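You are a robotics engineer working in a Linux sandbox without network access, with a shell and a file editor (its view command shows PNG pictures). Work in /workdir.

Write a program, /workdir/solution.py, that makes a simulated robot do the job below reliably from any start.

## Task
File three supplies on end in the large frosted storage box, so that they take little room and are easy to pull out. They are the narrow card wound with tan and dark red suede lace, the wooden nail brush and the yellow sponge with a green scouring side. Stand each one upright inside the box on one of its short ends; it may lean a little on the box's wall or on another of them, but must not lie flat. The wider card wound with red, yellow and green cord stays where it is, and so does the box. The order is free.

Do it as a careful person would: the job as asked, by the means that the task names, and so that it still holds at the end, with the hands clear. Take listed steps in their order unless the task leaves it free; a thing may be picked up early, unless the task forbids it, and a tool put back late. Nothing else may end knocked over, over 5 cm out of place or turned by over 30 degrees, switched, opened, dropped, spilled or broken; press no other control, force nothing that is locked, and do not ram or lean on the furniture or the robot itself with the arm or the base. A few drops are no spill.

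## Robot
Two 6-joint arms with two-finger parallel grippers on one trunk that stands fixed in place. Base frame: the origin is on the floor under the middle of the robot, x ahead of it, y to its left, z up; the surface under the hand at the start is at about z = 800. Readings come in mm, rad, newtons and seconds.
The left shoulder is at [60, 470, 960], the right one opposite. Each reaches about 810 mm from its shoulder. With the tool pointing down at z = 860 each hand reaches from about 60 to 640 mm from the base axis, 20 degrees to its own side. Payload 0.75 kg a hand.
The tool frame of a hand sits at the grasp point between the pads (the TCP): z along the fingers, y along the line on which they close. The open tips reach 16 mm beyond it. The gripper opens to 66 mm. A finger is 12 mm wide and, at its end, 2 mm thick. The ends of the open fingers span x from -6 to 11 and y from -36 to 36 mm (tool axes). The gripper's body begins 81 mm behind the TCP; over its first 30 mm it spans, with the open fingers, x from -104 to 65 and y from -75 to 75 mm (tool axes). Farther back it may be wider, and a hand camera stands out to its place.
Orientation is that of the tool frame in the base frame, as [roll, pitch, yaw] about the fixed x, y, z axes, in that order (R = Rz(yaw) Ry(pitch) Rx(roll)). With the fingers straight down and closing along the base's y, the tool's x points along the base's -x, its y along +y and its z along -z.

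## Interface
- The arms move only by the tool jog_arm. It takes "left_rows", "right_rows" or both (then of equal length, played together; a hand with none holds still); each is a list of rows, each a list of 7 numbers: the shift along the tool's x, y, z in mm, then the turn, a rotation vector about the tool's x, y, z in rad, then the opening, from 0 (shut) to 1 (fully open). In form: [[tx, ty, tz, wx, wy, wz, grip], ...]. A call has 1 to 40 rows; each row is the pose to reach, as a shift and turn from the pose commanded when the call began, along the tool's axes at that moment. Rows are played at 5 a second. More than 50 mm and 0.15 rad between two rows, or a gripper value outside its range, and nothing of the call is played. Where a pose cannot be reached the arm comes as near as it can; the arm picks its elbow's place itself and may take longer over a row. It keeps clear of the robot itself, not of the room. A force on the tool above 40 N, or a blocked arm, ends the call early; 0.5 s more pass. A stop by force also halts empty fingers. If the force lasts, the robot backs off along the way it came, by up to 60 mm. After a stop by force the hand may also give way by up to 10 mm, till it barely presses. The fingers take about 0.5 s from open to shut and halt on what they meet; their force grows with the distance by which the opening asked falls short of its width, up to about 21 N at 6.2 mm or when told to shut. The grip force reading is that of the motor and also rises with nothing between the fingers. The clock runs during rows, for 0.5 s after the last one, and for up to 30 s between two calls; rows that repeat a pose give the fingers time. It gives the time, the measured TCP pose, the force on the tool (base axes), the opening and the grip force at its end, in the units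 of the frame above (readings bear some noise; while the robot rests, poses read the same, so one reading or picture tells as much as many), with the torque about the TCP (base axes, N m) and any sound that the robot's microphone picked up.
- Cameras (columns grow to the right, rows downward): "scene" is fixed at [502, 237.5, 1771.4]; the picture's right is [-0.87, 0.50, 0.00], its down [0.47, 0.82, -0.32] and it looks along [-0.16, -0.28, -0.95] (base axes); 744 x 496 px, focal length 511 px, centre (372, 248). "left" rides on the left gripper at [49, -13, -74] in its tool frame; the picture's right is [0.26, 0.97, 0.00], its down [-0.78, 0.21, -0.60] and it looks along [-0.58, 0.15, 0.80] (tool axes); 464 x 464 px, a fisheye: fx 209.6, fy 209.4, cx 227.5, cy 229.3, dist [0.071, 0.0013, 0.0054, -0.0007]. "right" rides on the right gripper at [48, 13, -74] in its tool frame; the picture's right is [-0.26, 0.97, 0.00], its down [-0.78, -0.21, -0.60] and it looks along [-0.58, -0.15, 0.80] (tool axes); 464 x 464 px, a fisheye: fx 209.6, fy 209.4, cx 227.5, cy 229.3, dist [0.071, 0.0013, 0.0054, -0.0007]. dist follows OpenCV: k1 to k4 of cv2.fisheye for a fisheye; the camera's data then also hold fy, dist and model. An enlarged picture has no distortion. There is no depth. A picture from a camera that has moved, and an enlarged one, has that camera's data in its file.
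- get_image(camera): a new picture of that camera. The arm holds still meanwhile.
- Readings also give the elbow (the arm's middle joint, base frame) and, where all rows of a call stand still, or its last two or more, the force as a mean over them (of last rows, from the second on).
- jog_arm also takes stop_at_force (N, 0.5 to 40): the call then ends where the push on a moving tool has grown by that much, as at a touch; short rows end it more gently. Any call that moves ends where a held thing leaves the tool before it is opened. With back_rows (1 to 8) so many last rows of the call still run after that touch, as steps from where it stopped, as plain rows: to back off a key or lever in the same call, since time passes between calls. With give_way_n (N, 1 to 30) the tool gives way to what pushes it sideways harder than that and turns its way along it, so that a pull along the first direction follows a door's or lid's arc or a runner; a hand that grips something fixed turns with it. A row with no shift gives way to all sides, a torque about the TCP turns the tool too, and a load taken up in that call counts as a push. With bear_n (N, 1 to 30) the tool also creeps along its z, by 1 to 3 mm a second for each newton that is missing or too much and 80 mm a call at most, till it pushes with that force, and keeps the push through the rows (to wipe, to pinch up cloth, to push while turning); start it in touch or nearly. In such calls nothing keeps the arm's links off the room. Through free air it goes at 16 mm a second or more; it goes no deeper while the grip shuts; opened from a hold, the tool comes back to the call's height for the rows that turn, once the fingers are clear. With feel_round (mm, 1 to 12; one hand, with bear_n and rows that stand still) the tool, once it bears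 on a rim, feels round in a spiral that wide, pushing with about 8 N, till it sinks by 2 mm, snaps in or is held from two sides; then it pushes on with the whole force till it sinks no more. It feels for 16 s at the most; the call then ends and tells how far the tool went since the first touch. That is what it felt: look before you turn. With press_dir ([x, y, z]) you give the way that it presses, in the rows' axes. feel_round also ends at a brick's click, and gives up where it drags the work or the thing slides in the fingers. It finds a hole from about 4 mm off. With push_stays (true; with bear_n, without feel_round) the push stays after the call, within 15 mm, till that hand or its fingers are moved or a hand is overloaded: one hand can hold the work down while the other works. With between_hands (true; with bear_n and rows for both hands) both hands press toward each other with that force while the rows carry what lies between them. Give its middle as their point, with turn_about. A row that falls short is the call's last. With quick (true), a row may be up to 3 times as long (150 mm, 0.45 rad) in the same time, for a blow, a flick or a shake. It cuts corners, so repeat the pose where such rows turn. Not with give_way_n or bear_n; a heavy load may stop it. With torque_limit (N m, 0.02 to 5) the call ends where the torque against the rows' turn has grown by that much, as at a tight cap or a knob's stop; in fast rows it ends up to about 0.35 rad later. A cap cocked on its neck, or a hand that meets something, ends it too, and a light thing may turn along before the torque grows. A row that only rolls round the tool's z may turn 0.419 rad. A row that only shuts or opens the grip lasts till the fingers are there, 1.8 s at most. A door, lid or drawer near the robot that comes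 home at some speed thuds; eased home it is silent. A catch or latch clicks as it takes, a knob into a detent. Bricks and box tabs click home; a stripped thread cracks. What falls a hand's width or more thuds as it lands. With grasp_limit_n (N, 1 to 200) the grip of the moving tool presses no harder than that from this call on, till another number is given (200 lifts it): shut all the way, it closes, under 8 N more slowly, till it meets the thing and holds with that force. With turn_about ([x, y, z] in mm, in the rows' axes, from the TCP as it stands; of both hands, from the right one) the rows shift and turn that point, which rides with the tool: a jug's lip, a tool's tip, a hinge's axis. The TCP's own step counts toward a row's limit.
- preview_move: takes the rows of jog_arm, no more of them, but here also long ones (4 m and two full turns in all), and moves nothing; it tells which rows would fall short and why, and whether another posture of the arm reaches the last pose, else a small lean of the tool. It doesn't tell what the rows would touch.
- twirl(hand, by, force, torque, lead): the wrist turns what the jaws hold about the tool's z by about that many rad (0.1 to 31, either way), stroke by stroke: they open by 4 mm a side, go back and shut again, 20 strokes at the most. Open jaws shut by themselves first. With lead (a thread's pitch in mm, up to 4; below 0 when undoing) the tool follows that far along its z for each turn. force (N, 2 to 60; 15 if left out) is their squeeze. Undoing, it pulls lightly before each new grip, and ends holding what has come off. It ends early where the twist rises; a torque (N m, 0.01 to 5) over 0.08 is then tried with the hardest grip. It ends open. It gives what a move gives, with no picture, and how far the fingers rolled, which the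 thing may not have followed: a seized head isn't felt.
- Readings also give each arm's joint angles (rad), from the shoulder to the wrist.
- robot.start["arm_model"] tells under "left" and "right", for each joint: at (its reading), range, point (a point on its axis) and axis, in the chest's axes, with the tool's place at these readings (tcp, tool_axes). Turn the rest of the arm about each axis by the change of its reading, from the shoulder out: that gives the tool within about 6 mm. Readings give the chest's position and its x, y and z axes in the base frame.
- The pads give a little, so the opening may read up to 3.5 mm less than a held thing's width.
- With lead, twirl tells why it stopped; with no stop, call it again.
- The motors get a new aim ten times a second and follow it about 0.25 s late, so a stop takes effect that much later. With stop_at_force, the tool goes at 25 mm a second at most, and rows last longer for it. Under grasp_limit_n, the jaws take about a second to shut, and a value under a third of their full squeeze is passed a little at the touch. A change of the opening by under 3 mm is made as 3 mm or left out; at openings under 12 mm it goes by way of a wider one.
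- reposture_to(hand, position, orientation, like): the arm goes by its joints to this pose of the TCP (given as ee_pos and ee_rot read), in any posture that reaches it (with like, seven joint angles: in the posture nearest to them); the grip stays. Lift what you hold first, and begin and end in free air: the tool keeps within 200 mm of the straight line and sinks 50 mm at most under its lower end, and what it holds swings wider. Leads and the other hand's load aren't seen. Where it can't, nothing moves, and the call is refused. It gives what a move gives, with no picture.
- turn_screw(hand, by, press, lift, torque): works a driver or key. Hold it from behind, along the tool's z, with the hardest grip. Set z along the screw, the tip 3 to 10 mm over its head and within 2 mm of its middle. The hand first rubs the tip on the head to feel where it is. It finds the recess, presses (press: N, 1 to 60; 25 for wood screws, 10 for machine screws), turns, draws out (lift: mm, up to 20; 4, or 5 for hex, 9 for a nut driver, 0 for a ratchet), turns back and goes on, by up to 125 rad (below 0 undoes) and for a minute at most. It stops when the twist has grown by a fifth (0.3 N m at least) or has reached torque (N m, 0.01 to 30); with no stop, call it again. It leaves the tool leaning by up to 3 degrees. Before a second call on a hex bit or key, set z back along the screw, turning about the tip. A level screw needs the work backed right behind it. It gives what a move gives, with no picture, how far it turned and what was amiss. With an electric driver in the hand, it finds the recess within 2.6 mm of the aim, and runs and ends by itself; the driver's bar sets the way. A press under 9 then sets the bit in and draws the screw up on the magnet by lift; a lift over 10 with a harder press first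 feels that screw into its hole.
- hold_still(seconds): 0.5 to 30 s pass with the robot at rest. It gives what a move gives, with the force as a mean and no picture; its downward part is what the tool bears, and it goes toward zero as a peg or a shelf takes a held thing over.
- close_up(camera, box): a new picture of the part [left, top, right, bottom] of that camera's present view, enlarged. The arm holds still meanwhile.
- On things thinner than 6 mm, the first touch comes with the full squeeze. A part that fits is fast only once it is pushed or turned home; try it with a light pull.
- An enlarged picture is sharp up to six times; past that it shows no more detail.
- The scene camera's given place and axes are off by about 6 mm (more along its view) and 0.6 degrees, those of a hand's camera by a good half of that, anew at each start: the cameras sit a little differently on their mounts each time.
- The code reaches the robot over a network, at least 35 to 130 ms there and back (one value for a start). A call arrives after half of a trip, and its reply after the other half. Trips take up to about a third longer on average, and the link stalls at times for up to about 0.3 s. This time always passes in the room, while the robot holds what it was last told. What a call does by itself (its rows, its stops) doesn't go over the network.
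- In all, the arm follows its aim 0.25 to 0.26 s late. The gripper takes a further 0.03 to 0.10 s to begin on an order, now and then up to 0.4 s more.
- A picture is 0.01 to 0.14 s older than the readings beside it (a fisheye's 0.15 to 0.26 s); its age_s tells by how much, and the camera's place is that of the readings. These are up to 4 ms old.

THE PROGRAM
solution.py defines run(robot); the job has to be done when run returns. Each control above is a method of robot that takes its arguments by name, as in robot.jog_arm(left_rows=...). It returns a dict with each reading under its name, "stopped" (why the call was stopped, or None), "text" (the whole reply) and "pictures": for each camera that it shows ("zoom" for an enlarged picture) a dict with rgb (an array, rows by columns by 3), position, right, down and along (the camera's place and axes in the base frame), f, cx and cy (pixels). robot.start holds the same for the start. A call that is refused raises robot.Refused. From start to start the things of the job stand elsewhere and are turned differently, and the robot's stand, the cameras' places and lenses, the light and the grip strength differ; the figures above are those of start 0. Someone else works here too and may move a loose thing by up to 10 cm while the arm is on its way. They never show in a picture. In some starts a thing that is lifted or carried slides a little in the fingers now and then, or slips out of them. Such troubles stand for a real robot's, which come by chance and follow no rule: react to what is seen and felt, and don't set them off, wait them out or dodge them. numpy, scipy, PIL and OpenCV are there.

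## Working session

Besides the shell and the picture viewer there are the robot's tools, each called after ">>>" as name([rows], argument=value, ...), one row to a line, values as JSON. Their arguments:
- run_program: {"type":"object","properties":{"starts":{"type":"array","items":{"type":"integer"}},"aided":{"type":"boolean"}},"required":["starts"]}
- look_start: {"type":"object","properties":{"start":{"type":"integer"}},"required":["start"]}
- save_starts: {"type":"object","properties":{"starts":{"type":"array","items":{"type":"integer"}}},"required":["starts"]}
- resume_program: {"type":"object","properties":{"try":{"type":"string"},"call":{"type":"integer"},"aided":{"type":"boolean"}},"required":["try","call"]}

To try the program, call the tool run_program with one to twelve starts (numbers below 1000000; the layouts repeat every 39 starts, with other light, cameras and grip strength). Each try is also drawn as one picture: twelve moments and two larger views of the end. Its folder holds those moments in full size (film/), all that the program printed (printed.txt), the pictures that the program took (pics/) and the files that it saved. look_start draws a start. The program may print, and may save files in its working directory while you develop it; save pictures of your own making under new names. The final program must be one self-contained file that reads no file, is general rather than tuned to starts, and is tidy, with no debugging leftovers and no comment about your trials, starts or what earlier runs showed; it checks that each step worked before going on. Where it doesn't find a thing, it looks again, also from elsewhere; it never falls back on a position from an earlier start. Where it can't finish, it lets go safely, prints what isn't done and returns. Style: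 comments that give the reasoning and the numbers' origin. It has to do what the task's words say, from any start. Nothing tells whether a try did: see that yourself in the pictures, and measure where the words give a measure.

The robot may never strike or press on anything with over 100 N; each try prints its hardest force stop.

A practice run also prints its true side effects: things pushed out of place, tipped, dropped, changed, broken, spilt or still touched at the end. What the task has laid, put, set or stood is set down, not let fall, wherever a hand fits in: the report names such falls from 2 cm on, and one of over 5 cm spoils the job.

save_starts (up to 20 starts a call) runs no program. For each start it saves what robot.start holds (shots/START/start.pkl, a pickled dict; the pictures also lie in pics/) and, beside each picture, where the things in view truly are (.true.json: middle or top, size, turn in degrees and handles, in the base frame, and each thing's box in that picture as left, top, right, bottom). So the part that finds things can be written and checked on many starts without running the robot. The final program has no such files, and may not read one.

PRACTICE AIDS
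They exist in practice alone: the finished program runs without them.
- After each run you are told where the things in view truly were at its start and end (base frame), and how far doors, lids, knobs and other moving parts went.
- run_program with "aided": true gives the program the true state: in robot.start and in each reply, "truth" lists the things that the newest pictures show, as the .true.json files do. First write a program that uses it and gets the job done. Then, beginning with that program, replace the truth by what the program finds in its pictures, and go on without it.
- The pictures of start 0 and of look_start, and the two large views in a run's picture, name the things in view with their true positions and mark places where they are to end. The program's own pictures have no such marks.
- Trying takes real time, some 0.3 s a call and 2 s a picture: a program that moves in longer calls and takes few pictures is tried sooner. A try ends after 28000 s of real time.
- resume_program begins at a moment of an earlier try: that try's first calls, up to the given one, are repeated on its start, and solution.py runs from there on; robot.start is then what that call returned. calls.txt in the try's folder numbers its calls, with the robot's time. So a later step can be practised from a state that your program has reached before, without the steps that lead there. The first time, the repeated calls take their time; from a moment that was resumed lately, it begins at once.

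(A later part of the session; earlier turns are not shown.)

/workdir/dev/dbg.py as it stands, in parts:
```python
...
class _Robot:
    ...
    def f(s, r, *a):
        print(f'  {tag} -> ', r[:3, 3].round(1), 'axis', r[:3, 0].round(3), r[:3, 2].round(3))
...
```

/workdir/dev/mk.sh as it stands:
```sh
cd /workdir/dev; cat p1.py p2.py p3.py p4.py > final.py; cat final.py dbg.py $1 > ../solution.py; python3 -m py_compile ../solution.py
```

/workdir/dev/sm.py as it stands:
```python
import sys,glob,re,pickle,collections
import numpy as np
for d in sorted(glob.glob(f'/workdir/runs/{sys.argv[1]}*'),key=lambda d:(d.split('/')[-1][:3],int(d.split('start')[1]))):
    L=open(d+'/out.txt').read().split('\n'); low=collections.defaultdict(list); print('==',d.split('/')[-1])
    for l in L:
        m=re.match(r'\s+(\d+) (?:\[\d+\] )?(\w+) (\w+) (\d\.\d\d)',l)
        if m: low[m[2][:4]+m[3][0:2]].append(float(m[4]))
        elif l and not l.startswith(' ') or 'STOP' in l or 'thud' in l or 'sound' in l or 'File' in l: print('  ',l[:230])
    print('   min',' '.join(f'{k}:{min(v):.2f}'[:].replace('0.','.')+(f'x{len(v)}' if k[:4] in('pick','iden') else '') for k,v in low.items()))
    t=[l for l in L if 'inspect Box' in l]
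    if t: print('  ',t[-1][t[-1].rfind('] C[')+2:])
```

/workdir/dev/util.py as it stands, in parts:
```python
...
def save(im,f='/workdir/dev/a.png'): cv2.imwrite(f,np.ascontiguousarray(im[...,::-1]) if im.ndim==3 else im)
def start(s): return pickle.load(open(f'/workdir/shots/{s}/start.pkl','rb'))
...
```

>>> run_program(starts=[24,15,18,7,13,37], aided=true)

```text
start 24: the program ran to its end; ended at 436 s after 228 calls; force stops 0; side effects: none; picture: runs/025_start24/film.png
truly, at the start (base frame, mm): suede lace card middle [480.0, -25.0, 812.0], turned 58.0 degrees; frosted storage box top [385.0, -267.0, 803.0], turned 94.0 degrees; nail brush middle [424.0, 358.0, 817.0], turned 145.0 degrees; sponge middle [379.0, 219.0, 816.0]; frosted storage box middle [385.0, -267.0, 852.0], turned 94.0 degrees; polishing cloth middle [668.0, 60.0, 813.0], its own corners [[730.0, 45.0, 811.0], [712.0, 106.0, 815.0], [599.0, 93.0, 811.0], [621.0, 11.0, 811.0]], 46% lying open; copper ring middle [622.0, 495.0, 807.0], turned -90.0 degrees; gold chain spool middle [774.0, 149.0, 834.0], turned -90.0 degrees; gold ring middle [656.0, 486.0, 807.0], turned -90.0 degrees; ring dish middle [640.0, 500.0, 808.0], turned -90.0 degrees
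truly, at the end (base frame, mm): suede lace card middle [429.0, -406.0, 857.0], turned -176.0 degrees; frosted storage box top [384.0, -268.0, 803.0], turned 94.0 degrees; nail brush middle [358.0, -405.0, 850.0], turned -86.0 degrees; sponge middle [431.0, -352.0, 851.0]; frosted storage box middle [384.0, -268.0, 852.0], turned 94.0 degrees; polishing cloth middle [668.0, 60.0, 813.0], its own corners [[730.0, 45.0, 811.0], [712.0, 106.0, 815.0], [599.0, 93.0, 811.0], [621.0, 11.0, 811.0]], 46% lying open; coil winder crank middle [753.0, -420.0, 903.0], turned to 0.0 degrees (shut 0.0, open 360.0); copper ring middle [622.0, 495.0, 807.0], turned -90.0 degrees; gold ring middle [656.0, 486.0, 807.0], turned -90.0 degrees; ring dish middle [640.0, 500.0, 808.0], turned -90.0 degrees
truly, parts that move: spray bottle trigger turns from 0 (shut) to 20 (open) degrees: -0 at the start, -0 to -0 on the way, -0 at the end; copper wire reel turns from 0 (shut) to 360 (open) degrees: 0 at the start, 0 to 0 on the way, 0 at the end; coil winder crank turns from 0 (shut) to 360 (open) degrees: 0 at the start, 0 to 0 on the way, 0 at the end; punch case lid turns from 0 (shut) to 105 (open) degrees: -0 at the start, -0 to -0 on the way, -0 at the end; punch guide turns from 0 (shut) to 100 (open) degrees: -0 at the start, -0 to -0 on the way, -0 at the end

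start 15: the program ran to its end; ended at 351 s after 194 calls; force stops 0; side effects: none; picture: runs/025_start15/film.png
truly, at the start (base frame, mm): suede lace card middle [341.0, 181.0, 812.0], turned 48.0 degrees; frosted storage box top [372.0, -68.0, 803.0], turned -82.0 degrees; nail brush middle [360.0, 450.0, 817.0], turned -24.0 degrees; sponge middle [402.0, 340.0, 816.0]; frosted storage box middle [372.0, -68.0, 852.0], turned -82.0 degrees; polishing cloth middle [618.0, 160.0, 813.0], its own corners [[680.0, 145.0, 811.0], [662.0, 206.0, 815.0], [549.0, 193.0, 811.0], [571.0, 111.0, 811.0]], 46% lying open; clear cord bag middle [701.0, 48.0, 822.0]
truly, at the end (base frame, mm): suede lace card middle [437.0, -202.0, 857.0], turned -173.0 degrees; frosted storage box top [372.0, -68.0, 803.0], turned -82.0 degrees; nail brush middle [353.0, -206.0, 850.0], turned 98.0 degrees; sponge middle [420.0, -147.0, 851.0]; frosted storage box middle [372.0, -68.0, 852.0], turned -82.0 degrees; polishing cloth middle [618.0, 160.0, 813.0], its own corners [[680.0, 145.0, 811.0], [662.0, 206.0, 815.0], [549.0, 193.0, 811.0], [571.0, 111.0, 811.0]], 46% lying open; clear cord bag middle [701.0, 48.0, 822.0]; coil winder crank middle [703.0, -320.0, 903.0], turned to 0.0 degrees (shut 0.0, open 360.0); leather cord card middle [730.0, 66.0, 817.0], turned -90.0 degrees
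truly, parts that move: spray bottle trigger turns from 0 (shut) to 20 (open) degrees: -0 at the start, -0 to -0 on the way, -0 at the end; copper wire reel turns from 0 (shut) to 360 (open) degrees: 0 at the start, 0 to 0 on the way, 0 at the end; coil winder crank turns from 0 (shut) to 360 (open) degrees: 0 at the start, 0 to 0 on the way, 0 at the end; ultrasonic cleaner start key slides from 0 (shut) to 2 (open) mm: -0 at the start, -0 to -0 on the way, -0 at the end

start 18: the program ran to its end; ended at 291 s after 162 calls; force stops 0; side effects: none; picture: runs/025_start18/film.png
truly, at the start (base frame, mm): suede lace card middle [331.0, 78.0, 812.0], turned 79.0 degrees; frosted storage box top [337.0, -266.0, 803.0], turned -105.0 degrees; nail brush middle [446.0, 236.0, 817.0], turned 144.0 degrees; sponge middle [372.0, 349.0, 816.0]; frosted storage box middle [337.0, -266.0, 852.0], turned -105.0 degrees; ring dish middle [590.0, 500.0, 808.0], turned -90.0 degrees; polishing cloth middle [618.0, 60.0, 813.0], its own corners [[680.0, 45.0, 811.0], [662.0, 106.0, 815.0], [549.0, 93.0, 811.0], [571.0, 11.0, 811.0]], 46% lying open; rouge cloth middle [624.0, 65.0, 813.0], its own corners [[689.0, 52.0, 813.0], [670.0, 106.0, 813.0], [561.0, 77.0, 814.0], [575.0, 22.0, 813.0]], 100% lying open; brass bangle middle [700.0, 465.0, 808.0], turned -90.0 degrees; clear cord bag middle [701.0, -52.0, 822.0]; gold chain spool middle [724.0, 149.0, 834.0], turned -90.0 degrees; leather cord card middle [730.0, -34.0, 817.0], turned -90.0 degrees; silver display tray middle [595.0, 635.0, 804.0], turned -86.0 degrees; silver chain spool middle [731.0, 68.0, 829.0], turned -90.0 degrees
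truly, at the end (base frame, mm): suede lace card middle [337.0, -413.0, 857.0], turned 164.0 degrees; frosted storage box top [337.0, -266.0, 803.0], turned -105.0 degrees; nail brush middle [267.0, -387.0, 851.0], turned -108.0 degrees; sponge middle [350.0, -360.0, 851.0]; frosted storage box middle [337.0, -266.0, 852.0], turned -105.0 degrees; polishing cloth middle [618.0, 60.0, 813.0], its own corners [[680.0, 45.0, 811.0], [662.0, 106.0, 815.0], [549.0, 93.0, 811.0], [571.0, 11.0, 811.0]], 46% lying open; rouge cloth middle [624.0, 65.0, 813.0], its own corners [[689.0, 52.0, 813.0], [670.0, 106.0, 813.0], [561.0, 77.0, 814.0], [575.0, 22.0, 813.0]], 100% lying open; gold chain spool middle [724.0, 149.0, 834.0], turned -90.0 degrees; ring dish middle [590.0, 500.0, 808.0], turned -90.0 degrees; coil winder crank middle [703.0, -420.0, 903.0], turned to 0.0 degrees (shut 0.0, open 360.0); silver chain spool middle [731.0, 68.0, 829.0], turned -90.0 degrees
truly, parts that move: spray bottle trigger turns from 0 (shut) to 20 (open) degrees: -0 at the start, -0 to -0 on the way, -0 at the end; coil winder crank turns from 0 (shut) to 360 (open) degrees: 0 at the start, 0 to 0 on the way, 0 at the end; copper wire reel turns from 0 (shut) to 360 (open) degrees: 0 at the start, 0 to 0 on the way, 0 at the end; punch guide turns from 0 (shut) to 100 (open) degrees: -0 at the start, -0 to -0 on the way, -0 at the end; ultrasonic cleaner start key slides from 0 (shut) to 2 (open) mm: -0 at the start, -0 to -0 on the way, -0 at the end; punch case lid turns from 0 (shut) to 105 (open) degrees: -0 at the start, -0 to -0 on the way, -0 at the end

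start 7: the program ran to its end; ended at 364 s after 194 calls; force stops 0; side effects: none; picture: runs/025_start7/film.png
truly, at the start (base frame, mm): suede lace card middle [260.0, 165.0, 812.0], turned 135.0 degrees; frosted storage box top [324.0, -99.0, 803.0], turned 70.0 degrees; nail brush middle [280.0, 280.0, 817.0], turned 0.0 degrees; sponge middle [284.0, 369.0, 816.0]; frosted storage box middle [324.0, -99.0, 852.0], turned 70.0 degrees; polishing cloth middle [568.0, 110.0, 813.0], its own corners [[630.0, 95.0, 811.0], [612.0, 156.0, 815.0], [499.0, 143.0, 811.0], [521.0, 61.0, 811.0]], 46% lying open; rouge cloth middle [574.0, 115.0, 813.0], its own corners [[639.0, 102.0, 813.0], [620.0, 156.0, 813.0], [511.0, 127.0, 814.0], [525.0, 72.0, 813.0]], 100% lying open; copper ring middle [522.0, 545.0, 807.0], turned -90.0 degrees; ring dish middle [540.0, 550.0, 808.0], turned -90.0 degrees; gold ring middle [556.0, 536.0, 807.0], turned -90.0 degrees; clear cord bag middle [651.0, -2.0, 822.0]; leather cord card middle [680.0, 16.0, 817.0], turned -90.0 degrees; silver chain spool middle [681.0, 118.0, 829.0], turned -90.0 degrees
truly, at the end (base frame, mm): suede lace card middle [309.0, -245.0, 857.0], turned 160.0 degrees; frosted storage box top [324.0, -99.0, 803.0], turned 70.0 degrees; nail brush middle [248.0, -215.0, 850.0], turned 70.0 degrees; sponge middle [337.0, -186.0, 851.0]; frosted storage box middle [324.0, -99.0, 852.0], turned 70.0 degrees; polishing cloth middle [568.0, 110.0, 813.0], its own corners [[630.0, 95.0, 811.0], [612.0, 156.0, 815.0], [499.0, 143.0, 811.0], [521.0, 61.0, 811.0]], 46% lying open; rouge cloth middle [574.0, 115.0, 813.0], its own corners [[639.0, 102.0, 813.0], [620.0, 156.0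, 813.0], [511.0, 127.0, 814.0], [525.0, 72.0, 813.0]], 100% lying open; gold chain spool middle [674.0, 199.0, 834.0], turned -90.0 degrees; silver chain spool middle [681.0, 118.0, 829.0], turned -90.0 degrees; clear cord bag middle [651.0, -2.0, 822.0]; ring dish middle [540.0, 550.0, 808.0], turned -90.0 degrees; leather cord card middle [680.0, 16.0, 817.0], turned -90.0 degrees; punch case lid middle [776.0, 214.0, 857.0], turned to -0.0 degrees (shut 0.0, open 105.0); coil winder crank middle [653.0, -370.0, 903.0], turned to 0.0 degrees (shut 0.0, open 360.0)
truly, parts that move: spray bottle trigger turns from 0 (shut) to 20 (open) degrees: -0 at the start, -0 to -0 on the way, -0 at the end; coil winder crank turns from 0 (shut) to 360 (open) degrees: 0 at the start, 0 to 0 on the way, 0 at the end; hole press ram slides from 0 (shut) to 28 (open) mm: 0 at the start, 0 to 0 on the way, 0 at the end; hole press lever turns from 0 (shut) to 123 (open) degrees: -0 at the start, -0 to -0 on the way, -0 at the end; punch case lid turns from 0 (shut) to 105 (open) degrees: -0 at the start, -0 to -0 on the way, -0 at the end; copper wire reel turns from 0 (shut) to 360 (open) degrees: 0 at the start, 0 to 0 on the way, 0 at the end

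start 13: the program ran to its end; ended at 319 s after 173 calls; force stops 0; side effects: none; picture: runs/025_start13/film.png
truly, at the start (base frame, mm): suede lace card middle [392.0, 126.0, 812.0], turned 102.0 degrees; nail brush middle [367.0, 424.0, 817.0], turned -10.0 degrees; sponge middle [495.0, 316.0, 816.0]; frosted storage box middle [408.0, -116.0, 852.0], turned -91.0 degrees; polishing cloth middle [668.0, 160.0, 813.0], its own corners [[730.0, 145.0, 811.0], [712.0, 206.0, 815.0], [599.0, 193.0, 811.0], [621.0, 111.0, 811.0]], 46% lying open; rouge cloth middle [674.0, 165.0, 813.0], its own corners [[740.0, 152.0, 813.0], [720.0, 206.0, 813.0], [611.0, 177.0, 814.0], [625.0, 122.0, 813.0]], 100% lying open; ring dish middle [640.0, 600.0, 808.0], turned -90.0 degrees; clear cord bag middle [751.0, 48.0, 822.0]
truly, at the end (base frame, mm): suede lace card middle [439.0, -259.0, 857.0], turned 179.0 degrees; frosted storage box top [408.0, -116.0, 803.0], turned -91.0 degrees; nail brush middle [371.0, -242.0, 851.0], turned 89.0 degrees; sponge middle [447.0, -203.0, 851.0]; frosted storage box middle [408.0, -116.0, 852.0], turned -91.0 degrees; polishing cloth middle [668.0, 160.0, 813.0], its own corners [[730.0, 145.0, 811.0], [712.0, 206.0, 815.0], [599.0, 193.0, 811.0], [621.0, 111.0, 811.0]], 46% lying open; rouge cloth middle [674.0, 165.0, 813.0], its own corners [[740.0, 152.0, 813.0], [720.0, 206.0, 813.0], [611.0, 177.0, 814.0], [625.0, 122.0, 813.0]], 100% lying open; coil winder crank middle [753.0, -320.0, 903.0], turned to 0.0 degrees (shut 0.0, open 360.0); clear cord bag middle [751.0, 48.0, 822.0]; gold chain spool middle [774.0, 249.0, 834.0], turned -90.0 degrees
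truly, parts that move: spray bottle trigger turns from 0 (shut) to 20 (open) degrees: -0 at the start, -0 to -0 on the way, -0 at the end; coil winder crank turns from 0 (shut) to 360 (open) degrees: 0 at the start, 0 to 0 on the way, 0 at the end; copper wire reel turns from 0 (shut) to 360 (open) degrees: 0 at the start, 0 to 0 on the way, 0 at the end; punch guide turns from 0 (shut) to 100 (open) degrees: -0 at the start, -0 to -0 on the way, -0 at the end; punch case lid turns from 0 (shut) to 105 (open) degrees: -0 at the start, -0 to -0 on the way, -0 at the end

start 37: the program ran to its end; ended at 317 s after 163 calls; force stops 0; side effects: none; picture: runs/025_start37/film.png
truly, at the start (base frame, mm): suede lace card middle [453.0, 103.0, 812.0], turned 56.0 degrees; frosted storage box top [399.0, -153.0, 803.0], turned -97.0 degrees; nail brush middle [335.0, 251.0, 817.0], turned -57.0 degrees; sponge middle [447.0, 395.0, 816.0]; frosted storage box middle [399.0, -153.0, 852.0], turned -97.0 degrees; polishing cloth middle [618.0, 110.0, 813.0], its own corners [[680.0, 95.0, 811.0], [662.0, 156.0, 815.0], [549.0, 143.0, 811.0], [571.0, 61.0, 811.0]], 46% lying open; rouge cloth middle [624.0, 115.0, 813.0], its own corners [[689.0, 102.0, 813.0], [670.0, 156.0, 813.0], [561.0, 127.0, 814.0], [575.0, 72.0, 813.0]], 100% lying open; clear cord bag middle [701.0, -2.0, 822.0]; leather cord card middle [730.0, 16.0, 817.0], turned -90.0 degrees; silver chain spool middle [731.0, 118.0, 829.0], turned -90.0 degrees
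truly, at the end (base frame, mm): suede lace card middle [427.0, -299.0, 857.0], turned 172.0 degrees; frosted storage box top [399.0, -153.0, 803.0], turned -97.0 degrees; nail brush middle [348.0, -282.0, 850.0], turned 83.0 degrees; sponge middle [427.0, -243.0, 851.0]; frosted storage box middle [399.0, -153.0, 852.0], turned -97.0 degrees; polishing cloth middle [618.0, 110.0, 813.0], its own corners [[680.0, 95.0, 811.0], [662.0, 156.0, 815.0], [549.0, 143.0, 811.0], [571.0, 61.0, 811.0]], 46% lying open; rouge cloth middle [624.0, 115.0, 813.0], its own corners [[689.0, 102.0, 813.0], [670.0, 156.0, 813.0], [561.0, 127.0, 814.0], [575.0, 72.0, 813.0]], 100% lying open; coil winder crank middle [703.0, -370.0, 903.0], turned to 0.0 degrees (shut 0.0, open 360.0); clear cord bag middle [701.0, -2.0, 822.0]; gold chain spool middle [724.0, 199.0, 834.0], turned -90.0 degrees; copper wire reel middle [734.0, -320.0, 848.0], turned to 0.0 degrees (shut 0.0, open 360.0); silver chain spool middle [731.0, 118.0, 829.0], turned -90.0 degrees; leather cord card middle [730.0, 16.0, 817.0], turned -90.0 degrees; copper ring middle [572.0, 545.0, 807.0], turned -90.0 degrees; gold ring middle [606.0, 536.0, 807.0], turned -90.0 degrees
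truly, parts that move: spray bottle trigger turns from 0 (shut) to 20 (open) degrees: -0 at the start, -0 to -0 on the way, -0 at the end; coil winder crank turns from 0 (shut) to 360 (open) degrees: 0 at the start, 0 to 0 on the way, 0 at the end; copper wire reel turns from 0 (shut) to 360 (open) degrees: 0 at the start, 0 to 0 on the way, 0 at the end; punch case lid turns from 0 (shut) to 105 (open) degrees: -0 at the start, -0 to -0 on the way, -0 at the end; punch guide turns from 0 (shut) to 100 (open) degrees: -0 at the start, -0 to -0 on the way, -0 at the end; ultrasonic cleaner start key slides from 0 (shut) to 2 (open) mm: -0 at the start, -0 to -0 on the way, -0 at the end
```

```bash
cd /workdir; python3 dev/sm.py 025
```

```text
== 025_start7
         [116] heard: thud
   nail brush: the left hand does not see it where it should be
   suede lace card: stands in the box
   sponge: stands in the box
   nail brush: stands in the box
   END ['Card', 'Sponge', 'Brush']
   min caliti:.95 findBo:.86 locaBo:.49 idenCa:.76x1 pickCa:.78x3 lhldCa:.79 handCa:.88 rhldCa:.76 stanBo:.47 inspBo:.41 inspCa:.95 idenSp:.91x1 pickSp:1.00x2 lhldSp:.89 handSp:.99 rhldSp:.78 inspSp:.85 idenBr:.80x2 pickBr:.05x5 lhldBr:.79 handBr:1.00 rhldBr:.96 inspBr:.88
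   C[309,-245,857] y160 t80 N[248,-215,850] y70 t78 S[337,-186,851] top899 F[324,-99,852] y70 t0
== 025_start13
   suede lace card: stands in the box
   sponge: stands in the box
   nail brush: stands in the box
   END ['Card', 'Sponge', 'Brush']
   min caliti:.94 findBo:.94 locaBo:.63 idenCa:.77x1 pickCa:.82x3 lhldCa:.74 handCa:.77 rhldCa:.71 stanBo:.72 inspBo:.83 inspCa:.96 idenSp:.92x1 pickSp:.99x2 lhldSp:.95 handSp:.96 rhldSp:.83 inspSp:.86 idenBr:.78x1 pickBr:.72x3 lhldBr:.87 handBr:.91 rhldBr:.95 inspBr:1.00
   C[439,-259,857] y179 t80 N[371,-242,851] y89 t90 S[447,-203,851] top899 F[408,-116,852] y-91 t0
== 025_start15
   nail brush: the left hand does not see it where it should be
   suede lace card: stands in the box
   sponge: stands in the box
   nail brush: stands in the box
   END ['Card', 'Sponge', 'Brush']
   min caliti:.97 findBo:.90 locaBo:.68 idenCa:.80x1 pickCa:.78x3 lhldCa:.76 handCa:.87 rhldCa:.85 stanBo:.67 inspBo:.78 inspCa:.94 idenSp:.85x1 pickSp:.99x3 lhldSp:.88 handSp:.99 rhldSp:.76 inspSp:.88 idenBr:.91x2 pickBr:.01x5 lhldBr:.84 handBr:.97 rhldBr:.99 inspBr:.99
   C[437,-202,857] y-173 t80 N[353,-206,850] y98 t78 S[420,-147,851] top899 F[372,-68,852] y-82 t0
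== 025_start18
   suede lace card: stands in the box
   sponge: stands in the box
   nail brush: stands in the box
   END ['Card', 'Sponge', 'Brush']
   min caliti:.97 findBo:.96 locaBo:.76 idenCa:.79x1 pickCa:.80x2 lhldCa:.72 handCa:.76 rhldCa:.68 stanBo:.71 inspBo:.78 inspCa:.93 idenSp:.85x1 pickSp:1.00x2 lhldSp:.89 handSp:1.00 rhldSp:.78 inspSp:.89 idenBr:.91x1 pickBr:.80x3 lhldBr:.86 handBr:.99 rhldBr:.92 inspBr:.97
   C[337,-413,857] y164 t80 N[267,-387,851] y-108 t80 S[350,-360,851] top899 F[337,-266,852] y-105 t0
== 025_start24
   nail brush: the left hand does not see it where it should be
   suede lace card: stands in the box
   sponge: stands in the box
   nail brush: stands in the box
   END ['Card', 'Sponge', 'Brush']
   min caliti:.90 findBo:.80 locaBo:.59 idenCa:.74x2 pickCa:.62x6 lhldCa:.73 handCa:.79 rhldCa:.76 stanBo:.67 inspBo:.58 inspCa:.94 idenSp:.93x1 pickSp:1.00x2 lhldSp:.82 handSp:.98 rhldSp:.72 inspSp:.87 idenBr:.85x2 pickBr:.10x4 lhldBr:.88 handBr:.97 rhldBr:.97 inspBr:.99
   C[429,-406,857] y-176 t79 N[358,-405,850] y-86 t78 S[431,-352,851] top899 F[384,-268,852] y94 t0
== 025_start37
   suede lace card: stands in the box
   sponge: stands in the box
   nail brush: stands in the box
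   END ['Card', 'Sponge', 'Brush']
   min caliti:.94 findBo:.89 locaBo:.58 idenCa:.66x1 pickCa:.69x3 lhldCa:.78 handCa:.82 rhldCa:.70 stanBo:.57 inspBo:.64 inspCa:.95 idenSp:.93x1 pickSp:.98x2 lhldSp:.86 handSp:.99 rhldSp:.74 inspSp:.88 idenBr:.69x1 pickBr:.79x3 lhldBr:.97 handBr:1.00 rhldBr:.92 inspBr:.93
   C[427,-299,857] y172 t79 N[348,-282,850] y83 t78 S[427,-243,851] top899 F[399,-153,852] y-97 t0
```

View /workdir/runs/025_start24/film.png

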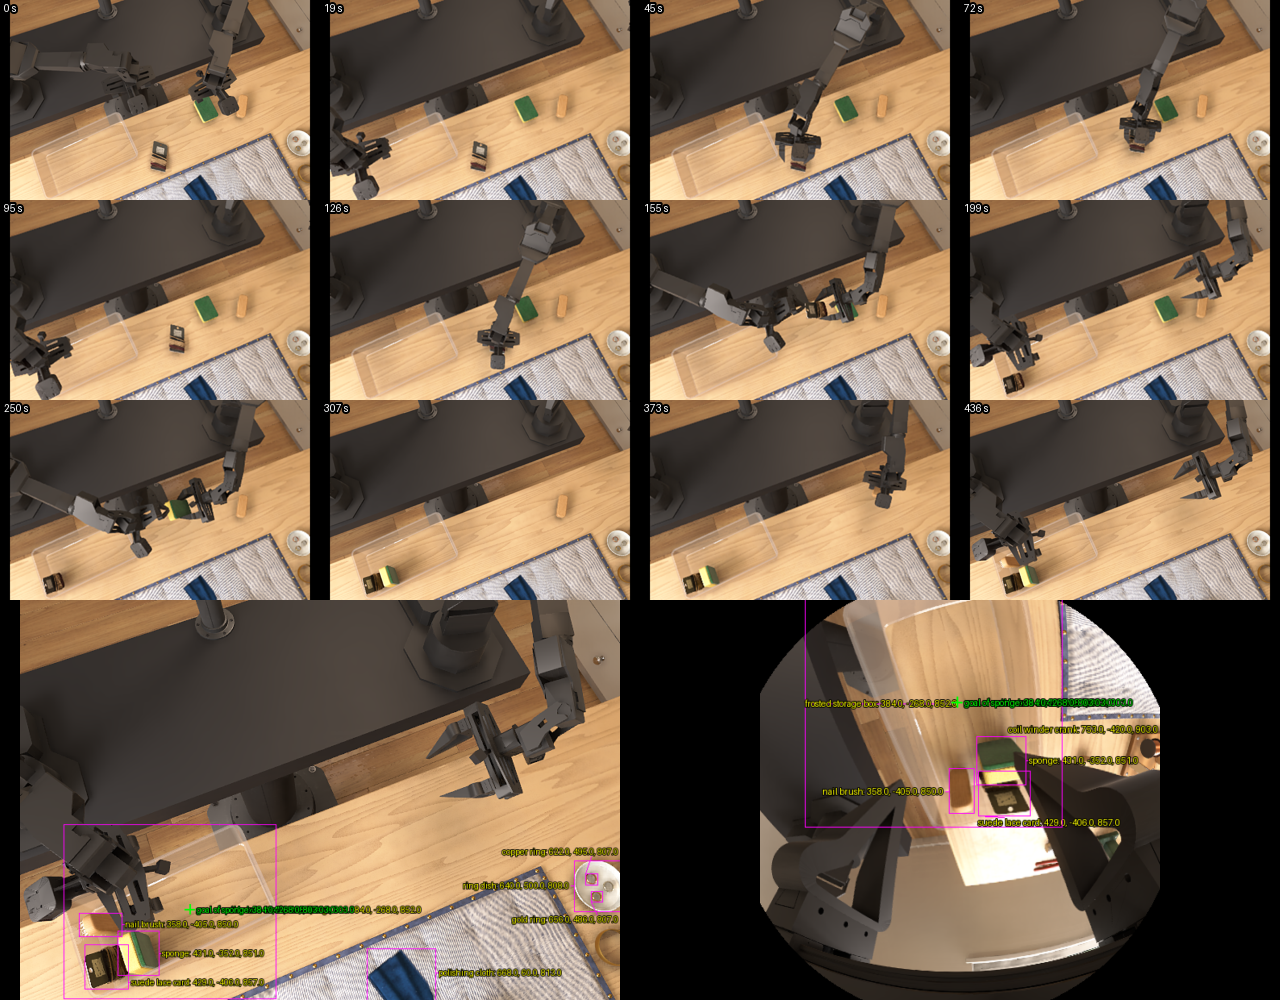

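```bash
cd /workdir; sed -n 40,120p runs/025_start7/out.txt; sed -n 112,120p runs/025_start7/calls.txt | cut -c1-250
```

```text
   23 [82] lhld Sponge 0.90 [2.1 0.3 0.4] [-0.6 -0.6 -2.8]
  picked ->  [13.8  0.3  4.1] axis [ 0.999 -0.045  0.005] [ 0.005  0.003 -1.   ]
      settle 1 [-1.2 -0.5  1.1]
   24 [86] lhld Sponge 0.89 [-0.2 -0.1  0.1] [ 0.3  0.3 -0.9]
      settle 1 [ 0.1 -0.   0.4]
      [91] right shut 26.4 3.5
   25 [94] hand_over Sponge 0.99 [-0.1  3.2  3.1] [-2.   0.5  0. ] 
  handed ->  [ 0.9  0.  34.9] axis [-0.004  0.    -1.   ] [-0.  1.  0.]
   26 [98] rhld Sponge 0.78 [ 4.4 -2.5  1.3] [ 4.1 -0.1  1.1]
   27 [98] stand Box 0.47 [ 0.3 -2.5  1.4] [0.2 1.3 0.8] 
   28 [101] rhld Sponge 0.80 [-0.1  0.2 -0.1] [ 0.3 -0.3 -0.8]
   29 [101] stand Box 0.77 [-5.2  1.8 -1.4] [-0.6 -1.   0.7] 
      settle 0 [-1.  -0.3  1.5]
      lower [3.1, 2.9, 2.9, 3.3, 2.0, 2.4, 2.1, 2.7] [-1.2  2.9 -5.7] C[309,-245,857] y160 t80 N[280,280,817] y0 t0 S[330,-192,847] top893 F[324,-99,852] y70 t0
      [116] heard: thud
   30 [118] inspect Box 0.59 [4.6 0.2 0.2] [ 0.2 -0.3 -1.7] C[309,-245,857] y160 t80 N[280,280,817] y0 t0 S[337,-186,851] top899 F[324,-99,852] y70 t0
   31 [118] inspect Card 0.95 [-0.   0.3 -0.8] [ 2.  -0.2  0.2] 
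   32 [118] inspect Sponge 0.87 [6.4 5.4 0. ] [-2.9 -1.  -2.3] 
   33 identify Brush 0.80 rest 0 [280. 280. 800.] -1
   34 [125] pick Brush 0.80 [  3.1   3.  -18.3] [-0.  -0.2 -1.9] 
      settle 0 [ 0.8 -0.4  1.3]
   35 [128] pick Brush 0.05 [ 5.8 -1.6 -1.6] [-0.  -0.   0.8] 
nail brush: the left hand does not see it where it should be
   36 [141] find_box Box 0.86 [ 1.3 -0.3 -3.3] [ 0.1  0.2 -0.4] 
   37 [143] locate_box Box 0.63 [ 8.2 -6.  -3.1] [-0.2  0.  -0.1] 
   38 identify Brush 0.88 rest 0 [289. 188. 804.] -8
   39 [149] pick Brush 0.75 [  3.4   3.1 -19. ] [-0.1 -0.  -1.9] 
      settle 0 [ 0.2 -1.4  0.2]
   40 [152] pick Brush 0.72 [-2.1  0.2  7.6] [-0.1 -0.5 -0.4] 
      settle 0 [-0.6 -0.6  0.3]
   41 [154] pick Brush 0.73 [ 0.6 -0.4 -0.4] [-0.1 -0.4  0. ] 
      [155] down [ 0.6 -0.4  0.2]
      [156] left shut 32.2 15.9
   42 [158] lhld Brush 0.79 [-1.   2.6 -8.1] [ 0.7 -7.1  1. ]
  picked ->  [13.4  2.6  4.7] axis [0.992 0.013 0.125] [ 0.125  0.011 -0.992]
      settle 1 [-0.9 -0.1  1.1]
   43 [162] lhld Brush 0.93 [-0.7 -2.1 -3.6] [ 0.3  7.  -1.4]
      settle 1 [-1.   1.   1.6]
      [167] right shut 35.3 12.6
   44 [170] hand_over Brush 1.00 [ 1.4 -0.2  2.9] [ 1.2 -0.8  0.4] 
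  handed ->  [-4.1  0.  38.8] axis [-0.027 -0.    -1.   ] [ 1.    -0.    -0.027]
   45 [174] rhld Brush 0.99 [-4.2 -1.1  1.4] [ 0.4 -2.8  0.8]
   46 [174] stand Box 0.78 [-0.8 -1.5 -1.5] [-0.5  0.6  0.3] 
   47 [177] rhld Brush 0.96 [-0.3 -0.1  0.5] [-0.   0.2  0.5]
   48 [177] stand Box 0.65 [-3.8  4.2  2. ] [ 0.3 -0.1  0.7] 
      settle 0 [ 0.3 -1.7  0.2]
      lower [2.5, 3.3, 2.5, 3.2, 3.7, 2.1, 0.1, 0.1] [ 2.  -0.3 -2.1] C[309,-245,857] y160 t80 N[250,-210,851] y71 t84 S[337,-186,851] top899 F[324,-99,852] y70 t0
   49 [194] inspect Box 0.67 [ 2.5 -3.2 -1.1] [ 0.  -0.  -1.2] C[309,-245,857] y160 t80 N[248,-215,850] y70 t78 S[337,-186,851] top899 F[324,-99,852] y70 t0
   50 [194] inspect Card 0.95 [-0.3 -0.2 -0.8] [0.9 0.  0.1] 
   51 [194] inspect Sponge 0.85 [ 0.1 -0.1  0.3] [ 0.7  0.1 -0.8] 
   52 [194] inspect Brush 0.88 [ 1.  -1.9 -3.4] [ 1.6 -0.2 -9.5] 
suede lace card: stands in the box
sponge: stands in the box
nail brush: stands in the box
END ['Card', 'Sponge', 'Brush']
112 208.2 s get_image
113 209.9 s jog_arm
114 212.9 s jog_arm
115 214.9 s jog_arm
116 216.5 s jog_arm
117 220.9 s jog_arm
118 221.1 s get_image
119 226.1 s jog_arm
120 232.7 s jog_arm
```

```bash
cd /workdir; grep -n -i "Brush" runs/025_start15/out.txt | cut -c1-170 | head -14; grep -n -i "Brush" runs/025_start24/out.txt | cut -c1-170 | head -14; grep -n "picked\|handed\|hld" runs/025_start24/out.txt | cut -c1-150
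```

```text
59:   34 identify Brush 0.94 rest 0 [361. 458. 796.] 156
60:   35 [126] pick Brush 0.78 [-0.9 -4.7 -7.4] [-0.2 -0.2 -0.3] 
62:   36 [130] pick Brush 0.01 [-1.8 -2.6 -1. ] [-0.   0.  -0.3] 
63:nail brush: the left hand does not see it where it should be
66:   39 identify Brush 0.91 rest 0 [378. 521. 795.] 162
67:   40 [151] pick Brush 0.76 [-2.1 -5.5 -6.9] [-0.2 -0.2 -0.4] 
69:   41 [154] pick Brush 0.75 [ 0.6 -3.8  5.4] [ 0.4  0.5 -1.6] 
71:   42 [156] pick Brush 0.75 [0.4 0.4 1. ] [0.4 0.5 0.1] 
74:   43 [160] lhld Brush 0.84 [0.8 0.7 0.1] [-2.2 -0.2  0. ]
77:   44 [163] lhld Brush 0.89 [-0.7  0.2  0.6] [ 1.1 -0.3  0.3]
80:   45 [170] hand_over Brush 0.97 [-4.2 -0.5 -1.9] [-0.4  0.4 -0.1] 
82:   46 [174] rhld Brush 0.99 [ 0.4 -0.7 -5.6] [-0.3 -4.5  0.4]
84:   48 [177] rhld Brush 0.99 [ 0.2  0.1 -0.3] [-0.3 -0.1  0.2]
91:   53 [194] inspect Brush 0.99 [-4.2 -0.2 -2.7] [-0.8  1.8 -7.1] 
70:   40 identify Brush 0.85 rest 0 [420. 339. 806.] 145
71:   41 [160] pick Brush 0.77 [ 7.9 16.9 -3.5] [ 0.2 -0.1 -3.7] 
73:   42 [164] pick Brush 0.10 [-6.8 -2.   0.9] [-0.   0.1  1.9] 
74:nail brush: the left hand does not see it where it should be
77:   45 identify Brush 0.91 rest 0 [346. 350. 791.] 145
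78:   46 [185] pick Brush 0.74 [10.5  8.4 -3.4] [ 0.1 -0.1 -4.5] 
80:   47 [188] pick Brush 0.84 [-1.1  1.9  2.2] [-0.1 -0.3  0. ] 
83:   48 [192] lhld Brush 0.88 [-0.5  0.5 -1.4] [-1.4 -1.6 -0.3]
86:   49 [195] lhld Brush 0.96 [-1.1 -0.   1.2] [ 0.9 -2.8  0.4]
89:   50 [202] hand_over Brush 0.97 [ 3.8 -1.7 -0.5] [ 0.4 -1.2  0.8] 
91:   51 [206] rhld Brush 0.97 [ 0.8 -1.  -0.5] [ 0.6 -1.7  0.4]
93:   53 [209] rhld Brush 0.98 [ 0.3  0.1 -0.7] [-0.1 -0.3 -0. ]
100:   58 [228] inspect Brush 0.99 [-1.3  3.3 -2.3] [-9.5  0.9 -8.1] 
103:nail brush: stands in the box
13:    9 [27] lhld Card 0.73 [-0.7  0.3  0.5] [ 1.4 -0.4 -0. ]
14:  picked ->  [22.5  0.3  2.8] axis [ 0.887 -0.016 -0.461] [-0.461 -0.023 -0.887]
26:   16 [64] lhld Card 0.78 [ 0.1  0.6 -0.6] [ 0.8 -2.2  0.4]
27:  picked ->  [18.   0.6  8. ] axis [0.999 0.004 0.046] [ 0.046  0.028 -0.999]
29:   17 [69] lhld Card 0.74 [-0.   0.2  0. ] [ 0.8 -0.2 -0.2]
35:  handed ->  [-1.4  0.  46.7] axis [-0.004  0.    -1.   ] [-0.  1.  0.]
36:   21 [85] rhld Card 0.76 [ 3.6 -1.3 17.8] [1.  1.3 0. ]
38:   23 [88] rhld Card 0.79 [ 3.6 -1.3 17.5] [1.  1.3 0. ]
53:   30 [119] lhld Sponge 0.82 [ 0.1  0.4 -0.8] [-1.  -2.  -2.8]
54:  picked ->  [11.4  0.4  3.6] axis [ 0.999 -0.048  0.021] [ 0.02  -0.014 -1.   ]
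56:   31 [122] lhld Sponge 0.82 [-0.3  0.   0.3] [ 0.2  0.2 -0.9]
60:  handed ->  [ 0.7  0.  38.1] axis [-0.016  0.    -1.   ] [-0.  1.  0.]
61:   33 [133] rhld Sponge 0.72 [ 4.8 -1.8 -3.3] [ 3.1  0.8 -0.8]
63:   35 [136] rhld Sponge 0.80 [-0.1  0.1  0.9] [-0.6 -1.2  0.3]
83:   48 [192] lhld Brush 0.88 [-0.5  0.5 -1.4] [-1.4 -1.6 -0.3]
84:  picked ->  [14.4  0.5 10.9] axis [ 0.999 -0.006  0.033] [ 0.032 -0.025 -0.999]
86:   49 [195] lhld Brush 0.96 [-1.1 -0.   1.2] [ 0.9 -2.8  0.4]
90:  handed ->  [-9.   0.  37.5] axis [-0.008 -0.    -1.   ] [ 1.    -0.    -0.008]
91:   51 [206] rhld Brush 0.97 [ 0.8 -1.  -0.5] [ 0.6 -1.7  0.4]
93:   53 [209] rhld Brush 0.98 [ 0.3  0.1 -0.7] [-0.1 -0.3 -0. ]
```

```bash
cd /workdir; ls runs/025_start7/film runs/025_start7/pics | head -80; grep -l "thud" runs/*/out.txt; grep -h -B3 "thud" runs/*/out.txt | cut -c1-220
```

```text
runs/025_start7/film:
00_0s.png
01_26s.png
02_47s.png
03_70s.png
04_98s.png
05_123s.png
06_150s.png
07_186s.png
08_233s.png
09_259s.png
10_296s.png
11_364s.png

runs/025_start7/pics:
000_left.json
000_left.png
000_right.json
000_right.png
000_scene.json
000_scene.png
002_left.json
002_left.png
008_right.json
008_right.png
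009_scene.json
009_scene.png
010_zoom.json
010_zoom.png
013_right.json
013_right.png
016_scene.json
016_scene.png
017_zoom.json
017_zoom.png
021_left.json
021_left.png
025_left.json
025_left.png
027_left.json
027_left.png
032_left.json
032_left.png
037_left.json
037_left.png
041_right.json
041_right.png
043_right.json
043_right.png
052_left.json
052_left.png
057_right.json
057_right.png
061_right.json
061_right.png
073_right.json
073_right.png
081_right.json
081_right.png
085_scene.json
085_scene.png
086_zoom.json
086_zoom.png
090_left.json
090_left.png
094_left.json
094_left.png
103_left.json
103_left.png
108_left.json
108_left.png
118_left.json
118_left.png
122_right.json
122_right.png
126_right.json
126_right.png
138_right.json
138_right.png
145_right.json
runs/025_start7/out.txt
   29 [101] stand Box 0.77 [-5.2  1.8 -1.4] [-0.6 -1.   0.7] 
      settle 0 [-1.  -0.3  1.5]
      lower [3.1, 2.9, 2.9, 3.3, 2.0, 2.4, 2.1, 2.7] [-1.2  2.9 -5.7] C[309,-245,857] y160 t80 N[280,280,817] y0 t0 S[330,-192,847] top893 F[324,-99,852] y70 t0
      [116] heard: thud
```

```bash
cd /workdir; cat dev/e8.py | head -30; cat > dev/e9.py <<'EOF'

def run(robot):
    sys.stdout = open('out.txt', 'w', buffering=1)
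    print(robot.start['text'][:900])
    r = robot.get_image(camera='scene')
    print([ (t['name'], t.get('centre'), t.get('top_z')) for t in r['truth'] if t['name']=='sponge'])
    r = robot.get_image(camera='right')
    print([ (t['name'], t.get('centre'), t.get('top_z')) for t in r['truth'] if t['name']=='sponge'])
EOF
sh dev/mk.sh e9.py
```

```text
def run(robot):
    robot.start = {**pickle.load(open('/workdir/shots/15/start.pkl','rb')), **robot.start}
    job = Job(robot); _JOB.append(job); left = job.left
    scene = next(job.views())
    place = pose(rot(UP*np.radians(159)), (346,482,800))
    out = [job.enlarged(scene, place), scene]
    left.swing(place @ frame((-15,0,150), DOWN, X)); left.calibrate()
    for z in (110, 56):
        left.line(place @ frame((-15,0,z), DOWN, X)); out.append(left.look())
    # tip it on its side
    left.grip(60); left.line(place @ frame((0,0,20), DOWN, X), 5); left.grip(0, 15)
    left.line(place @ frame((0,0,70), DOWN, X), 10); out.append(left.look())
    left.line(place @ shift(z=60) @ turned(X, 58) @ frame((0,0,0), DOWN, X), 10)
    left.line(place @ shift(z=42) @ turned(X, 58) @ frame((0,0,0), DOWN, X), 5)
    left.grip(66); left.line(shift(z=80) @ left.pose)
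    for z in (110, 60):
        left.line(place @ frame((-15,0,z), DOWN, X)); out.append(left.look())
    scene = next(job.views()); out += [job.enlarged(scene, place), scene]
    pickle.dump([(v.picture, v.camera, v.seen) for v in out], open('views.pkl','wb'))
    print([t for t in robot.get_image(camera='scene')['truth'] if t['name']=='nail brush'])
```

>>> resume_program(try="025_start7", call=115, aided=true)

```text
start 7: the program ran to its end; ended at 215 s after 2 calls; force stops 0; side effects: sponge is still touched; picture: runs/026_start7/film.png
truly, at the start (base frame, mm): suede lace card middle [260.0, 165.0, 812.0], turned 135.0 degrees; frosted storage box top [324.0, -99.0, 803.0], turned 70.0 degrees; nail brush middle [280.0, 280.0, 817.0], turned 0.0 degrees; sponge middle [284.0, 369.0, 816.0]; frosted storage box middle [324.0, -99.0, 852.0], turned 70.0 degrees; polishing cloth middle [568.0, 110.0, 813.0], its own corners [[630.0, 95.0, 811.0], [612.0, 156.0, 815.0], [499.0, 143.0, 811.0], [521.0, 61.0, 811.0]], 46% lying open; rouge cloth middle [574.0, 115.0, 813.0], its own corners [[639.0, 102.0, 813.0], [620.0, 156.0, 813.0], [511.0, 127.0, 814.0], [525.0, 72.0, 813.0]], 100% lying open; copper ring middle [522.0, 545.0, 807.0], turned -90.0 degrees; ring dish middle [540.0, 550.0, 808.0], turned -90.0 degrees; gold ring middle [556.0, 536.0, 807.0], turned -90.0 degrees; clear cord bag middle [651.0, -2.0, 822.0]; leather cord card middle [680.0, 16.0, 817.0], turned -90.0 degrees; silver chain spool middle [681.0, 118.0, 829.0], turned -90.0 degrees
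truly, at the end (base frame, mm): suede lace card middle [309.0, -245.0, 857.0], turned 160.0 degrees; frosted storage box top [324.0, -99.0, 803.0], turned 70.0 degrees; nail brush middle [280.0, 280.0, 817.0], turned 0.0 degrees; sponge middle [331.0, -187.0, 986.0]; frosted storage box middle [324.0, -99.0, 852.0], turned 70.0 degrees; polishing cloth middle [568.0, 110.0, 813.0], its own corners [[630.0, 95.0, 811.0], [612.0, 156.0, 815.0], [499.0, 143.0, 811.0], [521.0, 61.0, 811.0]], 46% lying open; rouge cloth middle [574.0, 115.0, 813.0], its own corners [[639.0, 102.0, 813.0], [620.0, 156.0, 813.0], [511.0, 127.0, 814.0], [525.0, 72.0, 813.0]], 100% lying open; gold chain spool middle [674.0, 199.0, 834.0], turned -90.0 degrees; coil winder crank middle [653.0, -370.0, 903.0], turned to 0.0 degrees (shut 0.0, open 360.0); silver chain spool middle [681.0, 118.0, 829.0], turned -90.0 degrees; copper wire reel middle [684.0, -320.0, 848.0], turned to 0.0 degrees (shut 0.0, open 360.0); clear cord bag middle [651.0, -2.0, 822.0]; ring dish middle [540.0, 550.0, 808.0], turned -90.0 degrees; leather cord card middle [680.0, 16.0, 817.0], turned -90.0 degrees; punch case lid middle [776.0, 214.0, 857.0], turned to -0.0 degrees (shut 0.0, open 105.0)
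truly, parts that move: coil winder crank turns from 0 (shut) to 360 (open) degrees: 0 at the start, 0 to 0 on the way, 0 at the end; punch case lid turns from 0 (shut) to 105 (open) degrees: -0 at the start, -0 to -0 on the way, -0 at the end; copper wire reel turns from 0 (shut) to 360 (open) degrees: 0 at the start, 0 to 0 on the way, 0 at the end
```

```bash
cd /workdir; cat runs/026_start7/out.txt; ls runs/026_start7/pics
```

```text
time: 214.9
left_ee_pos: [381.8, 232.7, 1056.6]
left_ee_rot: [-3.126, -0.782, -1.718]
left_force: [3.1, -2.2, -1.6]
left_moment: [-0.04, -0.03, 0.07]
left_width: 66.0
left_gripper_force: 0.1
left_joint angles: [0.279, 0.0, 0.0, 1.778, 0.805, 1.314, 1.515]
left_elbow: [116.7, 453.9, 1259.9]
right_ee_pos: [334.4, -197.2, 1044.5]
right_ee_rot: [3.101, 0.025, 2.847]
right_force: [-1.8, -0.7, -9.2]
right_moment: [0.32, -0.29, 0.01]
right_width: 39.4
right_gripper_force: 0.2
right_joint angles: [0.784, 0.061, 0.0, 1.548, -0.002, 1.485, 1.077]
right_elbow: [114.9, -414.9, 1256.0]
right joints allow a turn about the tool's z of: [1.92, -4.014]
chest position: [0.1, 0.1, 960.0]
chest axes: [[1.0, 0.0, 0.0], [0.0, 1.0, 0.0], [0.0, 0.0, 1.0]]
[('sponge', [330.0, -189.0, 986.0], 1035.0)]
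[('sponge', [330.0, -187.0, 986.0], 1035.0)]
143_scene.json
143_scene.png
144_right.json
144_right.png
```

```bash
cd /workdir; python3 -c "
from PIL import Image
import glob
fs=['runs/025_start7/pics/'+f for f in sorted(__import__('os').listdir('runs/025_start7/pics')) if f.endswith('right.png')]
print([f.split('/')[-1] for f in fs])
sel=[f for f in fs if 120<int(f.split('/')[-1][:3])<150]
ims=[Image.open(f) for f in sel]+[Image.open('runs/026_start7/pics/144_right.png')]
W=Image.new('RGB',(464*3,464*2))
for k,i in enumerate(ims[:6]): W.paste(i,(464*(k%3),464*(k//3)))
W.save('dev/a.png'); print(sel)
"
```

```text
['000_right.png', '008_right.png', '013_right.png', '041_right.png', '043_right.png', '057_right.png', '061_right.png', '073_right.png', '081_right.png', '122_right.png', '126_right.png', '138_right.png', '145_right.png', '173_right.png', '208_right.png', '211_right.png', '223_right.png', '229_right.png']
['runs/025_start7/pics/122_right.png', 'runs/025_start7/pics/126_right.png', 'runs/025_start7/pics/138_right.png', 'runs/025_start7/pics/145_right.png']
```

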